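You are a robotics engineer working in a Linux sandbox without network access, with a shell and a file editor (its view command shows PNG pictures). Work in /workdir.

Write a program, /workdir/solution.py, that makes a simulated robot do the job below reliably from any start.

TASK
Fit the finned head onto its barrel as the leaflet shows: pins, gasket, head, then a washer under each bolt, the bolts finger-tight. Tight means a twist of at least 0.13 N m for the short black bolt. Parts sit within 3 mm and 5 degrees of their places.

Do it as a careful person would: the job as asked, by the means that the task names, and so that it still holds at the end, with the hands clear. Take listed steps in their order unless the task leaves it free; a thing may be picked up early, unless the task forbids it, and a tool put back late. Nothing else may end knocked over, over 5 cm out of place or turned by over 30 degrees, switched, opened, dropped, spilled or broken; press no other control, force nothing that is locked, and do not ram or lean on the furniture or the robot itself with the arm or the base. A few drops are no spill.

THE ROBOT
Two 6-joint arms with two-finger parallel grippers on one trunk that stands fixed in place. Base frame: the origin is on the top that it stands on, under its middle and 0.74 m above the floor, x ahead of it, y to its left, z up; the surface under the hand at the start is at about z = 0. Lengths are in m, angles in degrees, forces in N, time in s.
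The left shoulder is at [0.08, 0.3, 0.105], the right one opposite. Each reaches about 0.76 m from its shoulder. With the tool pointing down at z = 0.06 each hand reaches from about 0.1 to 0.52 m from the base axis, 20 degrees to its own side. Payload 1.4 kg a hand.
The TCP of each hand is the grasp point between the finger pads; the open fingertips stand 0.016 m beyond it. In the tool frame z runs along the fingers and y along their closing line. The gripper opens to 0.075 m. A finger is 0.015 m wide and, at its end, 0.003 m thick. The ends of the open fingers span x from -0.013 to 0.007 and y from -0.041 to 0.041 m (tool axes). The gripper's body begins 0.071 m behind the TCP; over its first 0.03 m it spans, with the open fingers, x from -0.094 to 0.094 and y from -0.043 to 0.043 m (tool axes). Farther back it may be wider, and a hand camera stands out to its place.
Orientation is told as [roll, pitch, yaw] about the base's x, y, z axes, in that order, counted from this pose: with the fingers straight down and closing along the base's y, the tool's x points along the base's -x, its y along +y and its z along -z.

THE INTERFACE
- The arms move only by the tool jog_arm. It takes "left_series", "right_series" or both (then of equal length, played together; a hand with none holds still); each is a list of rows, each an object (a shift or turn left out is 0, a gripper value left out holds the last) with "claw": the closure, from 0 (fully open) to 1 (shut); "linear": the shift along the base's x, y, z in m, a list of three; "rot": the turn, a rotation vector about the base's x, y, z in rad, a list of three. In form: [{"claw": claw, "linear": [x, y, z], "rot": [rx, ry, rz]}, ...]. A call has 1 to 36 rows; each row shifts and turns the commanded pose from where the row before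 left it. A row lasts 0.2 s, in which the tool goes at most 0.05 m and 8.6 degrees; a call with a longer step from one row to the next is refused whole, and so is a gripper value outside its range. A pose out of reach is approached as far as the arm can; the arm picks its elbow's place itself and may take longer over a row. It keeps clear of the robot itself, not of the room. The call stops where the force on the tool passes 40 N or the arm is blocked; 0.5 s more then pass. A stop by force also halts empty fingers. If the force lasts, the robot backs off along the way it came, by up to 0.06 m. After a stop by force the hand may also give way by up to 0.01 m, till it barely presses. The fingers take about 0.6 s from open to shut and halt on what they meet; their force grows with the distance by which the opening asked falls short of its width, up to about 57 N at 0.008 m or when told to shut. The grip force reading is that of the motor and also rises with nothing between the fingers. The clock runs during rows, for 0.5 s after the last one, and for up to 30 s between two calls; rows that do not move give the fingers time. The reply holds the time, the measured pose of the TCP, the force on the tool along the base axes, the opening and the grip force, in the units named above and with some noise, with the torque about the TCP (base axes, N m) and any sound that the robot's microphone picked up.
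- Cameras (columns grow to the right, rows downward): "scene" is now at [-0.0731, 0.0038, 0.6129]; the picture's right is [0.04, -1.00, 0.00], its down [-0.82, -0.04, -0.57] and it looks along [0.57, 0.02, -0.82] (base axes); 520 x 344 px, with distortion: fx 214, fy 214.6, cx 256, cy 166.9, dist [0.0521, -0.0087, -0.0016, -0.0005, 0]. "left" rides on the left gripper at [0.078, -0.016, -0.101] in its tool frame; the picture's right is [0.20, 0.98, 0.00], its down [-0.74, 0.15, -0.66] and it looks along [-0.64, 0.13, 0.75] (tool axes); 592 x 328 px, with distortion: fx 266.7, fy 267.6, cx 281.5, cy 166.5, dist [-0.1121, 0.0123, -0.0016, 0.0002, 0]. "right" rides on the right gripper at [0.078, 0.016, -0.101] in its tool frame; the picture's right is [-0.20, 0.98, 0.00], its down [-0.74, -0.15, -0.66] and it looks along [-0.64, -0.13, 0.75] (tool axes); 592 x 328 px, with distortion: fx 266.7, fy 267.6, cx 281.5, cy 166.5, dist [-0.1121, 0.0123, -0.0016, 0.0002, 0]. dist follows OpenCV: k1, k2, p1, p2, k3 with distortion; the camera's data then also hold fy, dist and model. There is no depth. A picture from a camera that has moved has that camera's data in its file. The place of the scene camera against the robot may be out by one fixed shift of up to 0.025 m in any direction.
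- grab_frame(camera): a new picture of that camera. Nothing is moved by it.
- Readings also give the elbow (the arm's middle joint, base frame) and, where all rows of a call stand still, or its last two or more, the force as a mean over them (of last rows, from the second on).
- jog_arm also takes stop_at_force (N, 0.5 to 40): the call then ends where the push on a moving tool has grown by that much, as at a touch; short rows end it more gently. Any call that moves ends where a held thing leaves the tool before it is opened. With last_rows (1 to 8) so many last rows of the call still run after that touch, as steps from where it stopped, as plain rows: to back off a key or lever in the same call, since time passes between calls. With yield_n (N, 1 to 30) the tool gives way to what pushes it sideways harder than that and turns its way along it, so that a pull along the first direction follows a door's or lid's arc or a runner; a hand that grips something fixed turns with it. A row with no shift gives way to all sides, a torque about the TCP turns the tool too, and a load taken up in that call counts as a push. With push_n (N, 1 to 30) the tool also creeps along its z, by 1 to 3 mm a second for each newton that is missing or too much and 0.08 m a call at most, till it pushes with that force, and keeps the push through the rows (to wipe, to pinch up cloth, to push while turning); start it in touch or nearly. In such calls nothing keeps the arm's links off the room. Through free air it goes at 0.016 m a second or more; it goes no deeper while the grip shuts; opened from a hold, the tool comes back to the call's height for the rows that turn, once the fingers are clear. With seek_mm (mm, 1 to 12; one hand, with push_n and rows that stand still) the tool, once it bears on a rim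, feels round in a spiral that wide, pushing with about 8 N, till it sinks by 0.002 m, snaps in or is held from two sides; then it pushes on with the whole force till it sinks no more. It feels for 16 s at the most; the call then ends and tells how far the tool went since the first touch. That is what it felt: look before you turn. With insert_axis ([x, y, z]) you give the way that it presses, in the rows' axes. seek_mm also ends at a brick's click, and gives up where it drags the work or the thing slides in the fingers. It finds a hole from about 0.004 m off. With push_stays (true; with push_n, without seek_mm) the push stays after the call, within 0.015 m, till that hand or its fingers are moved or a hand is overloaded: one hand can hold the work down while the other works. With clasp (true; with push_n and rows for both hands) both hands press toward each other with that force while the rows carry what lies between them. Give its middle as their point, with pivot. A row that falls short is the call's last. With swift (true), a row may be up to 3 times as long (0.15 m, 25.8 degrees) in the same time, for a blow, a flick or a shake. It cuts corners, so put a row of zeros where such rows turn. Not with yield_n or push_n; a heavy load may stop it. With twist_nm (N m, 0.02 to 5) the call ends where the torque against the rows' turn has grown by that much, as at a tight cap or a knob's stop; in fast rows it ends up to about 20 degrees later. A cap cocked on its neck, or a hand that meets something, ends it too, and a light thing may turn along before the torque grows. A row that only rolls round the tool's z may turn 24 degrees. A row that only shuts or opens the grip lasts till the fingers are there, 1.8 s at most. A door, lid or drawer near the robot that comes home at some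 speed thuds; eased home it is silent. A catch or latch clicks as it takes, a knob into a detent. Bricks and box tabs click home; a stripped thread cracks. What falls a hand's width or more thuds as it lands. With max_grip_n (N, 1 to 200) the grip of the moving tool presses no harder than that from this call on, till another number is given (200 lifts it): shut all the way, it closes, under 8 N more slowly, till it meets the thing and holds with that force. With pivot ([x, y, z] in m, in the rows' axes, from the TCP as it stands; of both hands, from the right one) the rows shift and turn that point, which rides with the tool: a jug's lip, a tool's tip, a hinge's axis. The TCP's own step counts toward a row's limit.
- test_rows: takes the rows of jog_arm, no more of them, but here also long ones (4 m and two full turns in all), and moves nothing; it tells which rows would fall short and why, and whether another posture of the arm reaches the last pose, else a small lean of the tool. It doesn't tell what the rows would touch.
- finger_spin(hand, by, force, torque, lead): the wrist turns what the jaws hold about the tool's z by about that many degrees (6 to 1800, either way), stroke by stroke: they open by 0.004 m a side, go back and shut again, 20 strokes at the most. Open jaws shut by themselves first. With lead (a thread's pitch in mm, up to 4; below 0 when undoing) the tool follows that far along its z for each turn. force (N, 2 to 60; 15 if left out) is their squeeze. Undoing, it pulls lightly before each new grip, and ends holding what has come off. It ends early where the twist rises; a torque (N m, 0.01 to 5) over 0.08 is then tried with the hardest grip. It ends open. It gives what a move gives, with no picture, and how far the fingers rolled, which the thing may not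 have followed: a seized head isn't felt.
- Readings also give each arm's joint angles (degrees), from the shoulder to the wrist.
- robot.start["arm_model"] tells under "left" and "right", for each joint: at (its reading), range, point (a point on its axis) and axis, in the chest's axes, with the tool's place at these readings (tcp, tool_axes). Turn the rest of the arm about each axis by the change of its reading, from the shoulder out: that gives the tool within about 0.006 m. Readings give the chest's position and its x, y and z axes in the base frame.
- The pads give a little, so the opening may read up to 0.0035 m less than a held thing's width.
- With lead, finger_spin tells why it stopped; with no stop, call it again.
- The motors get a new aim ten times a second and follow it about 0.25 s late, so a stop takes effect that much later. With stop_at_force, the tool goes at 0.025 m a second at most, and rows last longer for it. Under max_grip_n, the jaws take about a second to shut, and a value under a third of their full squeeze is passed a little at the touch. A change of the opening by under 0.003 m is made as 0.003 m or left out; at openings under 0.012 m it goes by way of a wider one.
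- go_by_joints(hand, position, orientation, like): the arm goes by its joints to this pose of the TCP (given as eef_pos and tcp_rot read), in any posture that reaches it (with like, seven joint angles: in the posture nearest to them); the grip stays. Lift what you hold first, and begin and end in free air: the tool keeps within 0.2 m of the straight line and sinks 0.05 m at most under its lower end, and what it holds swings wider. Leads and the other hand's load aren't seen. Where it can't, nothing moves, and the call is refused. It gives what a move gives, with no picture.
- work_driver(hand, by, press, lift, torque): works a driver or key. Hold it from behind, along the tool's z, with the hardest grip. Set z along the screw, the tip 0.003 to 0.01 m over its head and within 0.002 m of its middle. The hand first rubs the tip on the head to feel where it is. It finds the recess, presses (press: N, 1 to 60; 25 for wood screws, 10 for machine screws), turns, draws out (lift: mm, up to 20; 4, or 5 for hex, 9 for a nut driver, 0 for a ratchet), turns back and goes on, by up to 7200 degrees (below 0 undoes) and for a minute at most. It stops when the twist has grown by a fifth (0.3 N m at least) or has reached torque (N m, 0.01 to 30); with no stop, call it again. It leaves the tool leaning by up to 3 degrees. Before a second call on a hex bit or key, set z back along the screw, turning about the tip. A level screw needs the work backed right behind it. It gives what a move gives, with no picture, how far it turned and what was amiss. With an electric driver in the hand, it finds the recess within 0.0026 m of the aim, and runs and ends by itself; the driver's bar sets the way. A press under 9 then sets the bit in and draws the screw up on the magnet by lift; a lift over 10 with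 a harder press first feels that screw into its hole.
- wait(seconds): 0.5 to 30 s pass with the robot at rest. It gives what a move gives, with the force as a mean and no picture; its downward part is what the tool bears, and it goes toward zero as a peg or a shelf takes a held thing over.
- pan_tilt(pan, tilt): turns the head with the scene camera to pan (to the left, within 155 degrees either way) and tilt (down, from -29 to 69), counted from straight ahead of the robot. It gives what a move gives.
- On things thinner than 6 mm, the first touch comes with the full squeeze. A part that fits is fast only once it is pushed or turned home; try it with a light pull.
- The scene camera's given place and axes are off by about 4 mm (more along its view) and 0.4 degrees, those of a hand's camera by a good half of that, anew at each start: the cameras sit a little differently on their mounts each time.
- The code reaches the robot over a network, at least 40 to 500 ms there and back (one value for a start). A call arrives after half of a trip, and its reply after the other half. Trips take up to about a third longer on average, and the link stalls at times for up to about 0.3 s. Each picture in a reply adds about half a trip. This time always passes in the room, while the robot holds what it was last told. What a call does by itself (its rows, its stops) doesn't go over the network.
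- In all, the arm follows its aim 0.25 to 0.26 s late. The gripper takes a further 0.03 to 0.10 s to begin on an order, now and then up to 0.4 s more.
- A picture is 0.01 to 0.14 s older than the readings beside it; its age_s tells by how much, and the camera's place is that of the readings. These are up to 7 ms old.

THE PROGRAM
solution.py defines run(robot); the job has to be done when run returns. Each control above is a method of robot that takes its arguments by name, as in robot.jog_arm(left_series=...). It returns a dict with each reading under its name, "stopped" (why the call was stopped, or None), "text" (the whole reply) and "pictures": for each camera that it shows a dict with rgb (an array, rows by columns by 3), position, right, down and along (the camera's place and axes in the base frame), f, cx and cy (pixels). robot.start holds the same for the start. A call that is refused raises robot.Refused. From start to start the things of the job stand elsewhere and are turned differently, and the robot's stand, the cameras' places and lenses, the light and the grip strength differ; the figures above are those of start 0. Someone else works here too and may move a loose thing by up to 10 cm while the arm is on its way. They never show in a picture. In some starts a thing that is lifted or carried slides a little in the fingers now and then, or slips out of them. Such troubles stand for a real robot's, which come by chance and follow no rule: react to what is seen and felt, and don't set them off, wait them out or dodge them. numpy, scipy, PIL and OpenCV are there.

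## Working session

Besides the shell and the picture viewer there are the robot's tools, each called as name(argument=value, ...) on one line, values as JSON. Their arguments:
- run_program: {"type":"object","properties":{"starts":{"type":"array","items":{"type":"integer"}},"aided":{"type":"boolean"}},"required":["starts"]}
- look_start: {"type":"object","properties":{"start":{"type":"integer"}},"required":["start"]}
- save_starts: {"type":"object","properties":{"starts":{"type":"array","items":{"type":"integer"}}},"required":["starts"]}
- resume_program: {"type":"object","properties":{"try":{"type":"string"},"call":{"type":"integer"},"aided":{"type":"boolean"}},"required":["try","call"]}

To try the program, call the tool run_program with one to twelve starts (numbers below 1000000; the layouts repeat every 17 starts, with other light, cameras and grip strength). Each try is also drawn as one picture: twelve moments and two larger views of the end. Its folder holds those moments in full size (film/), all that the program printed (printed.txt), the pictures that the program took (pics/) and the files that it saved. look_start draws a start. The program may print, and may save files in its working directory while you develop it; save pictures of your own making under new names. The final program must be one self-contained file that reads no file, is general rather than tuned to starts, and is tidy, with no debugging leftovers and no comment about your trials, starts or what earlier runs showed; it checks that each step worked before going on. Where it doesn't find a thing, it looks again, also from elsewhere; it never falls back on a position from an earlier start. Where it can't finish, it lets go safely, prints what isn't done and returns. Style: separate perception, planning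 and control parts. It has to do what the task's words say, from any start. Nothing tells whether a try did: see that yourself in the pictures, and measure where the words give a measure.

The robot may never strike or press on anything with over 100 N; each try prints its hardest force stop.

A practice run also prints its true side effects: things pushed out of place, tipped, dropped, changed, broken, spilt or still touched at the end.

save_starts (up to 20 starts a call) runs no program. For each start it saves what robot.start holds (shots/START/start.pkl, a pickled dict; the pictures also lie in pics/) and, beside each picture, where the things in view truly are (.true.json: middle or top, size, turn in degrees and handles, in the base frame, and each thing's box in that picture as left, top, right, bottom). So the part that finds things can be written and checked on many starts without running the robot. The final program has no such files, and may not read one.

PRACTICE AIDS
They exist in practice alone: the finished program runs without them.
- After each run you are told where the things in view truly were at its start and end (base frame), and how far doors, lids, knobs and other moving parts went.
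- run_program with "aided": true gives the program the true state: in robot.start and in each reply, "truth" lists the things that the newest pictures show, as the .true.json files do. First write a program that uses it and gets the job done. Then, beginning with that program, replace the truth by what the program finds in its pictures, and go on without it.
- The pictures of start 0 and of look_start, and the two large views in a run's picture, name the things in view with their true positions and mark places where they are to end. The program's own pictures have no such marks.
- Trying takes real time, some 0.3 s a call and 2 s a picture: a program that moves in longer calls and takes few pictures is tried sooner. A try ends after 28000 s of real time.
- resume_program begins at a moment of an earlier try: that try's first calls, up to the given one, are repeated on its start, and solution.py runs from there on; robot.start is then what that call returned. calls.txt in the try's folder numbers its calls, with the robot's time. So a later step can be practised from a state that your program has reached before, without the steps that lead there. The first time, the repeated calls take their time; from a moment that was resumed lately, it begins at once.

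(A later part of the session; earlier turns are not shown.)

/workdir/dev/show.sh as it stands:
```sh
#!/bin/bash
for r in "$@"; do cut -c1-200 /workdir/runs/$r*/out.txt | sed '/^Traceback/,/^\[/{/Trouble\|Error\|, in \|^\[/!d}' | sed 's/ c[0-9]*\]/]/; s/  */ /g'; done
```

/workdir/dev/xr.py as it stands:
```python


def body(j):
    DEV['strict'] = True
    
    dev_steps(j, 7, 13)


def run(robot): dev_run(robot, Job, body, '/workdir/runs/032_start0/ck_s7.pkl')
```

resume_program(try="032_start0", call=293, aided=true)

```text
start 0: the program ran to its end; ended at 573 s after 34 calls; force stops 0; side effects: none; picture: runs/034_start0/film.png
truly, at the start (base frame, m): finned cylinder barrel middle [0.321, 0.064, 0.045], turned -163.0 degrees; locating pin middle [0.311, 0.442, 0.012], turned -25.0 degrees; locating pin middle [0.44, 0.215, 0.02], turned 163.0 degrees; copper head gasket middle [0.379, 0.336, 0.023], turned -89.0 degrees; finned cylinder head middle [0.279, -0.151, 0.036], turned 166.0 degrees; thick washer middle [0.313, -0.247, 0.018], turned -90.0 degrees; thick washer middle [0.313, -0.297, 0.018], turned -90.0 degrees; thick washer middle [0.373, -0.247, 0.018], turned -90.0 degrees; thick washer middle [0.373, -0.297, 0.018], turned -90.0 degrees; short black bolt middle [0.443, -0.116, 0.037], turned -90.0 degrees; short black bolt middle [0.443, -0.166, 0.037], turned -90.0 degrees; short black bolt middle [0.425, -0.31, 0.016], turned 56.0 degrees; short black bolt middle [0.54, -0.212, 0.008], turned 44.0 degrees; gasket board middle [0.378, 0.301, 0.011], turned -89.0 degrees; bolt board middle [0.368, -0.191, 0.019], turned -90.0 degrees; leaflet middle [0.609, 0.106, 0.133], turned -89.0 degrees
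truly, at the end (base frame, m): finned cylinder barrel middle [0.321, 0.064, 0.045], turned -163.0 degrees; copper head gasket middle [0.318, 0.075, 0.091], turned -163.0 degrees; finned cylinder head middle [0.321, 0.065, 0.12], turned -163.0 degrees; thick washer middle [0.348, 0.108, 0.126], turned -76.0 degrees; thick washer middle [0.294, 0.022, 0.126], turned -45.0 degrees; thick washer middle [0.367, 0.044, 0.126], turned -43.0 degrees; thick washer middle [0.276, 0.09, 0.126], turned -35.0 degrees; short black bolt middle [0.443, -0.116, 0.037], turned -90.0 degrees; short black bolt middle [0.443, -0.166, 0.037], turned -90.0 degrees; short black bolt middle [0.425, -0.31, 0.016], turned 56.0 degrees; short black bolt middle [0.54, -0.212, 0.008], turned 44.0 degrees; gasket board middle [0.378, 0.301, 0.011], turned -89.0 degrees; leaflet middle [0.609, 0.106, 0.133], turned -89.0 degrees; bolt board middle [0.368, -0.191, 0.019], turned -90.0 degrees
```

```bash
cd /workdir/dev; ./show.sh 034 | tail -140
```

```text
[293 0s] ===== 7 washer 3
[293 0s] PLAN washer right cost 0.4 at [ 380.81 -296.27 17.9 ] tilt 16 -> 16
[295 516s] look washer trust 1.11 [ 0.42 -0.05 -0.13] {vs true [ 0.6 -1.1 -0.5] tilt 0}
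[297 519s] look washer trust 1.27 [-0.17 -0.09 0.41] {vs true [ 0.4 -1.2 -0.1] tilt 0}
[302 528s] at grip [0.15 0.24 0.42 0.26 0.42 0.16] F [-0.8 -0.6 -0.5]
[303 530s] gripped 0.0216
[307 544s] measure washer score 0.82 shown 0.67 [ 0.32 -0.04 0.31 0.31 0.21 0. ] {vs true [-0.1 -1.6 2. ] tilt 3}
[319 562s] measure washer score 0.88 shown 0.67 [0.39 0. 0.29 0.36 0.14 0. ] {vs true [-1.1 -2. 1.6] tilt 2}
[319 562s] miss [-1.16 -0.6 1.87 0.95 -0.8 0.44] {vs true [-1.1 -2. 1.6] tilt 2}
[322 565s] measure washer score 0.90 shown 0.67 [ 0.42 -0.02 0.31 0.32 -0.08 0. ] {vs true [-1.1 -2.1 1.5] tilt 2}
[322 565s] miss [-0.11 -0.51 -0.02 0.61 -0.89 1.55] {vs true [-1.1 -2.1 1.5] tilt 2}
[323 567s] lowered to 1.6 F [-1.9 -3.2 -0.2] [0.8 1.74] 0.0216
[327 572s] inspect washer score 0.90 shown 1.00 [ 2.02 3.88 0.02 0.06 -0.01 -0. ] {vs true [ 0.7 -0.7 0. ] tilt 0}
trying again, because the washer isn't on its seat
 File "solution.py", line 2461, in dev_run
 File "solution.py", line 2493, in body
 File "solution.py", line 2486, in dev_steps
 File "solution.py", line 2335, in install
AssertionError
[327 572s] end; real 63 s
```

```bash
cd /workdir/dev; ls; wc -l m/*.py; cat res.sh build.sh show.sh; cat harness.py
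```

```text
base0.py
bench_20.pkl
bench_21.pkl
bench_24.pkl
bench_25.pkl
bench_27.pkl
bench_29.pkl
bench_30.pkl
bench_32.pkl
bench_33.pkl
build.sh
e1.py
e2.py
e3.py
e4.py
e5.py
f1.py
f2.py
f3.py
f4.py
fake.py
fing.pkl
fitkin.py
fitmodel.py
fm2.py
fr1.py
fr2.py
fr3.py
g1.py
g2.py
g3.py
g4.py
g5.py
g6.py
g7.py
g8.py
g9.py
harness.py
kin.py
l10.py
l11.py
l12.py
l13.py
l14.py
l15.py
l2.py
l3.py
l4.py
l5.py
l6.py
l7.py
l8.py
l9.py
lay.py
lib.py
m
mont.py
order.txt
p1.py
p2.py
prep.py
res.sh
show.sh
sv_20.pkl
sv_21.pkl
sv_24.pkl
sv_25.pkl
sv_27.pkl
sv_29.pkl
sv_30.pkl
sv_32.pkl
sv_33.pkl
t1.py
t2.py
v1.py
vis0.py
x1.py
x10.py
x11.py
x12.py
x2.py
x3.py
x4.py
x5.py
x6.py
x7.py
x8.py
x9.py
xlib.py
xr.py
   110 m/a_geom.py
   228 m/b_parts.py
   125 m/c_kin.py
   254 m/d_vision.py
   117 m/e_calib.py
    79 m/e_find.py
    51 m/e_held.py
   195 m/e_small.py
   177 m/f_grip.py
   163 m/f_plan.py
   225 m/g_arm.py
   276 m/h_work.py
   399 m/i_job.py
  2399 total
#!/bin/bash
# res.sh RUN FIRST LAST [extra python]  -> builds a resume program, prints try and call
cd /workdir/dev
D=$(ls -d ../runs/$1* | head -1); N=$(basename $D)
cat > xr.py <<F


def body(j):
    DEV['strict'] = True
    $4
    dev_steps(j, $2, $3)


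def run(robot): dev_run(robot, Job, body, '/workdir/runs/$N/ck_s$2.pkl')
F
./build.sh xr.py; echo $N; grep "CHECKPOINT s$2 " $D/out.txt
#!/bin/bash
cd /workdir/dev
cat $(for f in $(cat order.txt); do echo m/$f.py; done) harness.py "$@" > ../solution.py
python3 -c "import ast;ast.parse(open('/workdir/solution.py').read())"
#!/bin/bash
for r in "$@"; do cut -c1-200 /workdir/runs/$r*/out.txt | sed '/^Traceback/,/^\[/{/Trouble\|Error\|, in \|^\[/!d}' | sed 's/ c[0-9]*\]/]/; s/  */ /g'; done


# ================================================================ dev harness
import sys, pickle, time, traceback
np.set_printoptions(precision=2, suppress=True, linewidth=220)
U6 = spread(1, 1)


class Logged:
    def __init__(s, robot, n0=0):
        s.__dict__.update(robot=robot, start=robot.start, Refused=robot.Refused, n=n0, truth=robot.start.get('truth'), t=0, job=None, f=open('log.pkl', 'wb'))
        pickle.dump(('start', {}, robot.start, {}), s.f)

    def __getattr__(s, name):
        if name.startswith('__'): raise AttributeError(name)
        def call(**k):
            s.n += 1
            extra = {'n': s.n}
            if s.job is not None:
                for a in s.job.arms: extra[a.side] = (a.q.copy(), a.kin.flaws.copy(), a.width, a.aim.copy())
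                extra['things'] = [(t.name, t.pose.copy(), [(p.name, p.pose.copy()) for p in t.fitted]) for t in s.job.bench.things]
            r = getattr(s.robot, name)(**k)
            pickle.dump((name, k, r, extra), s.f); s.f.flush()
            if r.get('truth'): s.truth = r['truth']
            s.t = r.get('time_s', s.t)
            if r.get('stopped'): print('   [stop]', s.n, name, r['stopped'])
            return r
        return call

    def __reduce__(s): return (int, (s.n,))


DEV = {}
def tr(name): return [o for o in DEV['robot'].truth or [] if name in o['name'] and 'yaw' in o]
def say(*a): print('[%d %.0fs c%.0f]' % (DEV['robot'].n, DEV['robot'].t, time.process_time()), *a, flush=True)


class DevPickler(pickle.Pickler):
    def persistent_id(s, o):
        if isinstance(o, type) and globals().get(o.__name__) is o: return o.__name__


class DevUnpickler(pickle.Unpickler):
    def persistent_load(s, name): return globals()[name]


def checkpoint(job, name):
    job.arms[0].note(job.robot.wait(seconds=0.5))
    job.dev_truth = job.robot.truth
    DevPickler(open('ck_%s.pkl' % name, 'wb')).dump(job); say('CHECKPOINT', name, 'call', job.robot.n)


def dev_run(robot, make, body, resume=None):
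    sys.stdout = open('out.txt', 'w'); t0 = time.time()
    if resume:
        job = DevUnpickler(open(resume, 'rb')).load(); lr = DEV['robot'] = Logged(robot, job.robot); job.robot = lr
        lr.truth = lr.truth or job.dev_truth
        for a in job.arms: a.robot = lr
    else:
        lr = DEV['robot'] = Logged(robot); job = make(lr)
    lr.job = job
    try: body(job)
    except Exception: traceback.print_exc(file=sys.stdout)
    say('end; real %.0f s' % (time.time() - t0))


DEVN = {'pin': 'locating pin', 'washer': 'thick washer', 'bolt': 'short black bolt', 'head': 'finned cylinder head', 'gasket': 'copper head gasket'}
def dev_miss(part):
    """believed minus true, in mm, with the barrel's own offset taken out"""
    r = DEV['robot']; T = [o for o in r.truth or [] if 'yaw' in o]
    for o in T:
        if o['name'] == 'finned cylinder barrel': DEV['barrel'] = o
    C = [o for o in T if o['name'] == DEVN[part.name]]
    if not C or 'barrel' not in DEV: return ''
    b = DEV['barrel']; W = upright(*b['centre'][:2], DECK_Z, b['yaw']); B = r.job.bench['barrel'].pose
    mid = place(part.pose, {'gasket': (0, -.011, -.001), 'head': (0, 0, .028)}[part.name]) if part.name in FRONTS else part.middle
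    mid = place(W @ inv(B), mid) if norm((mid - B[:3, 3])[:2]) < 0.08 else mid + (W - B)[:3, 3]
    o = min(C, key=lambda o: norm(o['centre'] - mid))
    return '{vs true %s tilt %s}' % (((mid - o['centre']) * 1e3).round(1), o['tilt'])


STEPS = [(n, k) for n in ('pin', 'gasket', 'head', 'washer', 'bolt') for k in range(len(SEATS[n]))] + [('spin', k) for k in (0, 2, 1, 3)]
def dev_steps(j, first=0, last=99):
    for i, (n, k) in list(enumerate(STEPS))[first:last]:
        say('=====', i, n, k)
        if n == 'spin': j.tighten(min((p for p in j.bench['barrel'].fitted if p.name == 'bolt'), key=lambda p: norm(p.pose[:2, 3] - BOLT_HOLES[k])))
        else: j.install(n, SEATS[n][k])
        checkpoint(j, 's%d' % (i + 1))
```

```bash
cd /workdir/dev; cat m/i_job.py
```

```text
# ---------------------------------------------------------------- control: the job

GRIP_FORCE = {"pin": 35, "gasket": 35, "head": 200, "washer": 22, "bolt": 45}
# How many millimetres from its mark a part may be when it is lowered, and where else it is tried if it doesn't go in.
AIM_SLACK = {"pin": 0.5, "gasket": 0.45, "head": 0.45, "washer": 0.6, "bolt": 0.45}
OTHER_AIMS = np.array([(0, 0), (0, 0), (1.3, 0), (-1.3, 0), (0, 1.3), (0, -1.3)]) * MM
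EMPTY_WIDTH, TIGHT_TWIST = 0.004, 0.33


class Job(Workplace):
    """Fits the parts one by one, and checks each."""

    def __init__(self, robot):
        super().__init__(robot)
        self.last_seen, self.posts, self.taken_from, self.watching_from = {}, {}, None, None

    # -- taking a part

    def is_on_stack(self, part):
        return np.all(np.abs(place(inv(self.bench["barrel"].pose), part.middle)) < (0.065, 0.06, 0.075))

    def plan(self, name, seat):
        """The loose part that is easiest to bring to a seat, and the plan for it."""
        if not self.bench.all(name):
            self.search_for(name, self.last_seen.get(name, self.bench["gasket board" if name == "pin" else "bolt board"].pose[:3, 3]))
        goal, plans = self.bench["barrel"].pose @ seat, []
        for part in [part for part in self.bench.all(name) if self.is_on_stack(part)] or self.bench.all(name):
            planners = [GripPlanner(arm, name, goal, self.obstacles(arm, [part], PARKED)) for arm in self.nearer_first(part.pose[:3, 3])]
            plans.append((part, planners))
        best, limit = None, 25
        for kind in ("transfer", "detour"):
            for part, planners in plans:
                for planner in planners:
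                    plan = planner.transfer(part.pose, limit) if kind == "transfer" else planner.detour(part.pose, planners, limit)
                    if plan:
                        best, limit = (part, plan), plan.cost - 0.3
        if best is None:
            raise Trouble(f"no grip reaches the {name}")
        say('PLAN', name, best[1].arm.side, 'cost %.1f' % best[1].cost, 'detour' * best[1].is_detour, 'at', best[0].middle * 1e3, 'tilt %.0f -> %.0f' % tuple(np.arcsin(-(p @ best[1].grip.pose)[2, 0]) / DEG for p in (best[1].start, best[1].goal)))  # DEV
        return best

    def look_again(self, part, pictures):
        """Where pictures from close by show a loose part to be now, or None."""
        if part.name in FRONTS:
            shape, leeway = self.bench.shape(part), spread(4, 1.5)
            fit = track(pictures, part.pose, shape, leeway, (8, 6, 4, 3, 2, 2))
            fit = fit if fit.score > 0.7 else locate(pictures[-1], [part.pose], shape, 40)
            say('   look', part.name, 'score %.2f shown %.2f' % (fit.score, fit.shown), untwist(inv(part.pose) @ fit.pose) / U6)  # DEV
            return fit.pose if fit.score > 0.6 and fit.shown > 0.25 else None
        finder = PartFinder(part.name, pictures, self.bench)
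        others = [other for other in self.bench.all(part.name) if other is not part]
        found = [finder.fit(part.pose, 0.15)] + finder.find(part.middle, 0.021, 8)
        found = max((new for new in found if not any(overlap(new, other) for other in others)), key=lambda new: new.trust, default=None)
        say('   look', part.name, 'trust %.2f' % found.trust, (found.middle - part.middle) * 1e3, dev_miss(found))  # DEV
        return found.pose if found and found.trust > 0.5 else None

    def lose(self, part, place_seen):
        """Notes that a part isn't where it was taken to be."""
        if part.name in FRONTS:
            self.find_again(part)
        else:
            self.bench.things.remove(part)
            self.bench.disproved.append(part)
            self.last_seen[part.name] = place_seen

    def approach(self, part, plan):
        """Brings the open hand round a part, looking twice on the way; tells whether the plan still holds."""
        arm, grip, pictures = plan.arm, plan.grip, []
        landmarks = [thing for thing in self.bench.all(*LANDMARKS[:1 if self.is_on_stack(part) else None]) if thing is not part]
        self.go(arm, arm.kin.solve(shift(0, 0, HOVER) @ plan.start @ grip.pose, 0.5), width=max(grip.opening, 0.045))
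        for height in (0.022, 0):
            pictures.append(self.aligned_picture(arm, landmarks)[0])
            pose = self.look_again(part, pictures)
            if pose is None:
                self.withdraw(arm)
                self.lose(part, part.middle)
                return False
            part.pose = pose
            start = min(like_poses(part.name, pose), key=lambda p: norm(p - plan.start))
            change, plan.start = gap(plan.start, start), start
            if height and (norm(change[:3]) > 0.005 or norm(change[3:]) > 10 * DEG):
                return False
            hand = start @ grip.pose
            if height:
                arm.slide(shift(0, 0, height) @ hand, 0.3, width=grip.opening)
            else:
                arm.settle(shift(0, 0, arm.pose[2, 3] - hand[2, 3]) @ hand, slack=1.2, height_slack=4, twist_slack=3, rounds=4)
                arm.slide(hand)
                arm.settle(hand, slack=1.0, height_slack=0.9, twist_slack=3, rounds=4)
                say('   at grip', gap(hand, arm.pose) / U6, 'F', arm.force)  # DEV
        return True

    def take(self, part, plan):
        arm, grip = plan.arm, plan.grip
        arm.grip(0, GRIP_FORCE[part.name])
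        say('   gripped', arm.width)  # DEV
        if not grip.width - 0.004 < arm.width < grip.width + 0.005:
            arm.grip(grip.opening)
            raise Trouble(f"the fingers didn't close on the {part.name} as planned")
        self.bench.things.remove(part)
        self.calibration.forget(part)
        self.last_seen[part.name] = part.middle
        offset = place(inv(arm.pose) @ plan.start @ grip.pose, PINCH) - PINCH
        plan.held = part.pose = shift(offset[0], 0, offset[2]) @ inv(grip.pose)
        arm.part, self.taken_from = part, plan.start
        arm.rise(HOVER)
        self.check_hold(arm)

    @staticmethod
    def check_hold(arm):
        if arm.width < EMPTY_WIDTH:
            raise Trouble(f"the {arm.part.name} has slipped out of the fingers")

    @staticmethod
    def let_go(arm, opening, height=0.0):
        part, arm.part = arm.part, None
        part.pose = arm.pose @ part.pose
        arm.rest()
        arm.grip(opening)
        if height:
            arm.rise(height)
        return part

    def set_down(self, arm, hand, opening):
        """Carries the part in hand to where it rests when the hand has a certain pose, and lets go of it."""
        self.go(arm, arm.kin.solve(shift(0, 0, HOVER) @ hand, 0))
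        self.check_hold(arm)
        self.aligned_picture(arm, self.bench.all(*LANDMARKS), [block.corners() for block in arm.part.blocks(arm.pose)])
        arm.slide(shift(0, 0, 0.006) @ hand)
        arm.settle(shift(0, 0, 0.006) @ hand, slack=1.5, rounds=3)
        arm.lower(0.009)
        return self.let_go(arm, opening, HOVER)

    def lay_down(self, plan):
        """Lays the part in hand on the free spot of a detour."""
        part = self.set_down(plan.arm, plan.goal @ inv(plan.held), plan.grip.opening)
        part.pose = shift(*(part.middle - Thing(part.name, plan.goal).middle)[:2]) @ plan.goal
        self.bench.things.append(part)

    def fetch(self, name, seat):
        """Takes a part in hand in such a way that it can be fitted; gives the plan."""
        for _ in range(8):
            part, plan = self.plan(name, seat)
            if self.approach(part, plan):
                self.take(part, plan)
                if not plan.is_detour:
                    return plan
                self.lay_down(plan)
        raise Trouble(f"no hold was got on a {name}")

    # -- fitting it

    def post_watcher(self, arm, hand):
        """Sets the other arm's camera where it will see the part in hand over the stack, across this hand's own view."""
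        watcher, barrel, part = self.other(arm), self.bench["barrel"], arm.part
        postures = [arm.kin.solve(shift(0, 0, up) @ hand, 0) for up in (0, 0.025)]
        cover = arm_blocks(arm.kin, postures[0], arm.width) + self.bench.blocks()
        own_eye, things = place(hand, arm.kin.mount[:3, 3]), self.bench.blocks([barrel])
        stack = place(barrel.pose, barrel.outline(Z)[::8, :3])
        marks = place(hand @ part.pose, SHAPES[part.name](Z)[::8, :3] if part.name in FRONTS else CORES[part.name][:3])
        if watcher not in self.posts:
            self.posts[watcher] = list(viewpoints(watcher.kin, [barrel.pose[:3, 3] + 0.03 * Z], (0.2, 0.39), (-5, 45), 900))
        here = watcher.q, watcher.kin.true(watcher.q) @ watcher.kin.mount

        def merit(q, camera):
            sight = marks.mean(0) - camera[:3, 3]
            across = abs(np.cross(unit(sight * (1, 1, 0)), unit((marks.mean(0) - own_eye) * (1, 1, 0)))[2])
            return (2 * view_of(watcher.lens, camera, marks, cover).mean()
                    + 2 * min(view_of(watcher.lens, camera, stack, things).mean(), 0.85)
                    + (part.name not in FRONTS) * across - 4 * norm(sight) - 2 * abs(unit(sight)[2] + 0.65)
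                    + 0.12 * (q is here[0]))

        def allowed(q):
            return all(min(self.apart(watcher, q, other_q), self.apart(arm, other_q, q)) > 0.022 for other_q in postures)
        views = self.posts[watcher] + [here]
        for _ in range(3):
            self.go_to_best(watcher, views, merit, 0.03, allowed)
            if self.aligned_picture(watcher, [barrel], arm.hulls() + [b.corners() for b in part.blocks(arm.pose)])[1]:
                say('   watcher merit %.2f' % merit(0, watcher.pose @ watcher.kin.mount), 'sight', marks.mean(0) - place(watcher.pose, watcher.kin.mount[:3, 3]))  # DEV
                self.watching_from = watcher.q
                return
            views = [view for view in views if np.abs(view[0] - watcher.q).max() > 20]
        raise Trouble("the barrel isn't where it was")

    def stack_pictures(self, arm, part):
        """The picture that a hand takes of a part over the stack, and the other hand's if that is watching."""
        watcher, hulls = self.other(arm), [block.corners() for block in part.blocks()]
        pictures = [arm.picture() if part.name in FRONTS else self.aligned_picture(arm, [self.bench["barrel"]], hulls)[0]]
        if self.watching_from is not None and np.abs(watcher.q - self.watching_from).max() < 1:
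            body = [block.corners() for block in arm_blocks(arm.kin, arm.q, arm.width)[4:6]]
            pictures.append(watcher.picture().without(arm.hulls() + body))
        return pictures

    def measure(self, plan, fit_part=True):
        """Sets the hand's pose right by the stack, and finds how the part sits in the hand."""
        arm, part = plan.arm, plan.arm.part
        self.check_hold(arm)
        pictures = self.stack_pictures(arm, Thing(part.name, arm.pose @ part.pose))
        if not fit_part:
            return
        shape, first = self.bench.shape(Thing(part.name, arm.pose @ plan.held)), pictures[:1 if part.name in FRONTS else 2]
        fit = fit_in_hand(first, arm.pose, plan.held, shape)
        if fit.score < 0.6:
            slipped = fit_slipped(first, arm.pose, plan.held, shape)
            say('   slipped?', 'support %.2f -> %.2f' % (fit.support, slipped.support), untwist(inv(plan.held) @ slipped.pose) / U6)  # DEV
            if slipped.support > fit.support + 0.12:
                fit, plan.held = slipped, slipped.pose
        if part.name in FRONTS:
            if fit.score < 0.5:
                raise Trouble(f"the {part.name} isn't seen in the hand")
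            say('   own fit %.2f %.2f' % (fit.score, fit.shown), untwist(inv(plan.held) @ fit.pose) / U6)  # DEV
            plan.held = fit.pose
            fit = track(pictures[-1:], arm.pose @ fit.pose, shape, spread(1.5, 0.4), (4, 3, 2, 2))
            fit.pose = inv(arm.pose) @ fit.pose
        part.pose = fit.pose if fit.score > 0.5 else plan.held
        say('   measure', part.name, 'score %.2f shown %.2f' % (fit.score, fit.shown), untwist(inv(plan.held) @ fit.pose) / U6, dev_miss(Thing(part.name, arm.pose @ part.pose)))  # DEV

    def line_up(self, plan, mark):
        """Brings the part to a mark over its seat, by what the cameras see."""
        arm, part = plan.arm, plan.arm.part
        slack = AIM_SLACK[part.name]
        for _ in range(5):
            arm.settle(mark @ inv(part.pose), part.pose[:3, 3], slack, 1.2, 0.45 if part.name in FRONTS else 6)
            self.measure(plan, fit_part=part.name != "pin")
            miss = gap(arm.pose @ part.pose, mark) / spread(1, 1)
            say('   miss', miss, dev_miss(Thing(part.name, arm.pose @ part.pose)))  # DEV
            if norm(miss[:2]) < slack + 0.15 and abs(miss[2]) < 2 and norm(miss[3:5]) < 2 and (part.name not in FRONTS or abs(miss[5]) < 0.6):
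                return

    def fit_in(self, plan):
        """Carries the part in hand to its seat, lowers it in and lets go."""
        arm, part = plan.arm, plan.arm.part
        entry, release = FITTING[part.name]

        def hand(height):
            return shift(0, 0, height) @ plan.goal @ inv(part.pose)

        def height():
            return (arm.pose @ part.pose - plan.goal)[2, 3]
        self.watching_from = None
        if part.name != "washer":
            self.post_watcher(arm, hand(entry + 0.004))
        self.go(arm, arm.kin.solve(hand(entry + 0.022), 0), speed=0.5 if part.name == "head" else 0.7)
        for aside in OTHER_AIMS:
            self.measure(plan)
            arm.slide(hand(entry + 0.0045))
            self.line_up(plan, plan.goal @ shift(*aside, entry + 0.0035))
            arm.lower(height() - max(release, entry - 0.012) + (0.0015 if part.name == "washer" else 0.0035))
            say('   lowered to %.1f' % (height() * 1e3), 'F', arm.force, (arm.pose @ part.pose - plan.goal)[:2, 3] * 1e3, arm.width)  # DEV
            if height() < max(release + 0.0035, entry - 0.007):
                if part.name == "bolt":
                    arm.rise(release - height())
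                return self.let_go(arm, plan.grip.opening, 0.04)
            arm.rise(entry + 0.022 - height())
        raise Trouble(f"the {part.name} doesn't go in")

    def inspect(self, arm, name, goal):
        """The pose of a part near its seat as the cameras see it, or None."""
        pictures = self.stack_pictures(arm, Thing(name, goal))[-1 if name in FRONTS else 0:]
        fit = fit_on_stack(pictures, name, goal)
        say('   inspect', name, 'score %.2f shown %.2f' % (fit.score, fit.shown), gap(goal, fit.pose) / U6, dev_miss(Thing(name, fit.pose)))  # DEV
        if name == "pin":
            darkness = np.mean([hole_darkness(picture, place(goal, PIN_DEPTH * Z)) for picture in pictures])
            say('   darkness %.2f' % darkness)  # DEV
            return None if darkness > 0.5 else fit.pose if fit.score > 0.6 else goal
        return fit.pose if fit.score > 0.5 else None

    # -- mishaps

    def withdraw(self, arm):
        """Lifts a hand clear of what is round it."""
        arm.regain_aim()
        for _ in range(3):
            if self.room(arm).round_all(arm.q) > 0.012:
                return
            try:
                arm.rise(0.03)
            except Trouble:
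                arm.travel([Room.lifted(arm.q, 5)])

    def put_away(self, arm):
        """Sets the part in hand down: a large one where it was taken from, a small one on a free spot."""
        part, hands = arm.part, [self.taken_from @ inv(arm.part.pose)]
        if part.name not in FRONTS:
            hands = []
            for spot, _ in GripPlanner(arm, part.name, None, self.obstacles(arm)).free_spots():
                hand = turn(2, azimuth(arm.kin, spot) - azimuth(arm.kin, arm.pose[:3, 3])) @ arm.pose
                points = np.vstack([*(block.corners() for block in part.blocks(hand)), place(hand, FINGER_EDGE)])
                hands.append(shift(*spot - np.r_[place(hand, PINCH)[:2], points[:, 2].min()]) @ hand)
        hand = next((hand for hand in hands if arm.kin.solve(hand, 2) is not None), None)
        if hand is None:
            raise Trouble(f"there is no place to put the {part.name} down")
        self.bench.things.append(self.set_down(arm, hand, arm.width + 0.012))

    def recover(self):
        """Frees the hands after a mishap."""
        for arm in self.arms:
            arm.regain_aim()
            if arm.part and arm.width < EMPTY_WIDTH:
                part = self.let_go(arm, 0.02)
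                self.withdraw(arm)
                self.bench.things.append(part)
                self.lose(part, (self.last_seen[part.name] + part.middle) / 2)
            self.withdraw(arm)
            if arm.part:
                self.put_away(arm)

    def aim_for(self, name, seat):
        """Where a part is brought down: a bolt has to pass its washer, which may lie a little aside."""
        if name != "bolt":
            return seat
        aside = min(((part.pose - seat)[:2, 3] for part in self.bench["barrel"].fitted if part.name == "washer"), key=norm)
        return shift(*unit(aside) * max(norm(aside) / 2, norm(aside) - 0.0007)) @ seat

    def install(self, name, seat):
        barrel = self.bench["barrel"]
        for _ in range(6):
            try:
                plan = self.fetch(name, self.aim_for(name, seat))
                part = self.fit_in(plan)
            except Trouble as trouble:
                print(f"trying again, because {trouble}")
                DEV.get('strict') and traceback.print_exc(file=sys.stdout); assert not DEV.get('strict')  # DEV
                self.recover()
                continue
            goal = barrel.pose @ seat
            pose = self.inspect(plan.arm, name, goal)
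            if pose is not None and is_seated(name, pose, goal):
                offset = (inv(goal) @ pose)[:2, 3] * (name == "washer")
                barrel.fitted.append(Thing(name, shift(*offset) @ seat))
                return
            print(f"trying again, because the {name} isn't on its seat")
            assert not DEV.get('strict')  # DEV
            part.pose = part.pose if pose is None else pose
            self.bench.things.append(part)
        raise Trouble(f"a {name} could not be fitted")

    # -- turning the bolts

    def tighten(self, bolt):
        """Turns a bolt down stroke by stroke till it is tight."""
        barrel = self.bench["barrel"]
        top = place(barrel.pose @ bolt.pose, BOLT_LENGTH * Z)
        barrel.fitted.remove(bolt)
        plans = [(spinning(arm.kin, self.obstacles(arm, other_at=PARKED), top - LOOSE_BOLT_RISE * Z), k) for k, arm in enumerate(self.arms)]
        barrel.fitted.append(bolt)
        (cost, *strokes), k = min(plans)
        if not strokes:
            raise Trouble("no arm can turn a bolt")
        arm, (lean, first, last) = self.arms[k], strokes
        say('SPIN', arm.side, 'cost %.1f' % cost, lean, first - last)  # DEV
        self.park(self.other(arm))
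        self.go(arm, arm.kin.solve(spin_pose(top + 0.03 * Z, first, lean), 0), width=SPIN_OPENING)
        self.aligned_picture(arm, [barrel])
        arm.slide(spin_pose(top, first, lean))
        turned, heading = 0.0, first

        def pose(at):
            return spin_pose(top - Z * min(turned / 360 * THREAD_LEAD, LOOSE_BOLT_RISE), at, lean)

        def sweep(start, end, **options):
            return arm.follow([arm.solve(pose(at)) for at in np.linspace(start, end, int(abs(end - start) / 7.4) + 2)], **options)

        def heading_now():
            return last + wrap(yaw_of(arm.pose @ FINGERS_DOWN) - last - 90) + 90

        while turned < 3600:
            arm.settle(pose(first), slack=1.8, height_slack=1.3, twist_slack=8, rounds=3)
            arm.grip(0, 32)
            if not 0.013 < arm.width < 0.022:
                raise Trouble("the fingers don't hold the bolt's head")
            stopped = sweep(first, last, twist_nm=0.2)
            turned += first - heading_now()
            say('   stroke', '%.0f' % turned, stopped, 'w', arm.width, 'Tz', arm.torque[2], (place(arm.pose, PINCH) - place(pose(heading_now()), PINCH)) * 1e3, 'F', arm.force)  # DEV
            if (stopped or turned > 2000) and heading_now() > last + 15 and self.is_tight(arm, pose, heading_now()):
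                break
            arm.grip(SPIN_OPENING)
            arm.regain_aim()
            sweep(heading_now(), first)
        else:
            raise Trouble("a bolt doesn't get tight")
        arm.grip(SPIN_OPENING)
        arm.rise(0.04)
        bolt.pose = shift(0, 0, -LOOSE_BOLT_RISE) @ bolt.pose

    def is_tight(self, arm, pose, heading):
        """Turns on in small steps with the hardest grip; tells whether the twist rises as at a tight bolt."""
        arm.grip(0)
        arm.regain_aim()
        start, ahead = arm.reading, arm.solve(pose(heading - 10)) - arm.solve(pose(heading))
        for share in np.arange(0.1, 1.6, 0.1):
            arm.run([arm.dragging(start + share * ahead, ahead)] * 2)
            say('      twist', arm.torque[2], 'turned %.1f' % (arm.reading - start)[5], arm.width)  # DEV
            if arm.torque[2] > TIGHT_TWIST:
                arm.rest()
                return True
        return False
```

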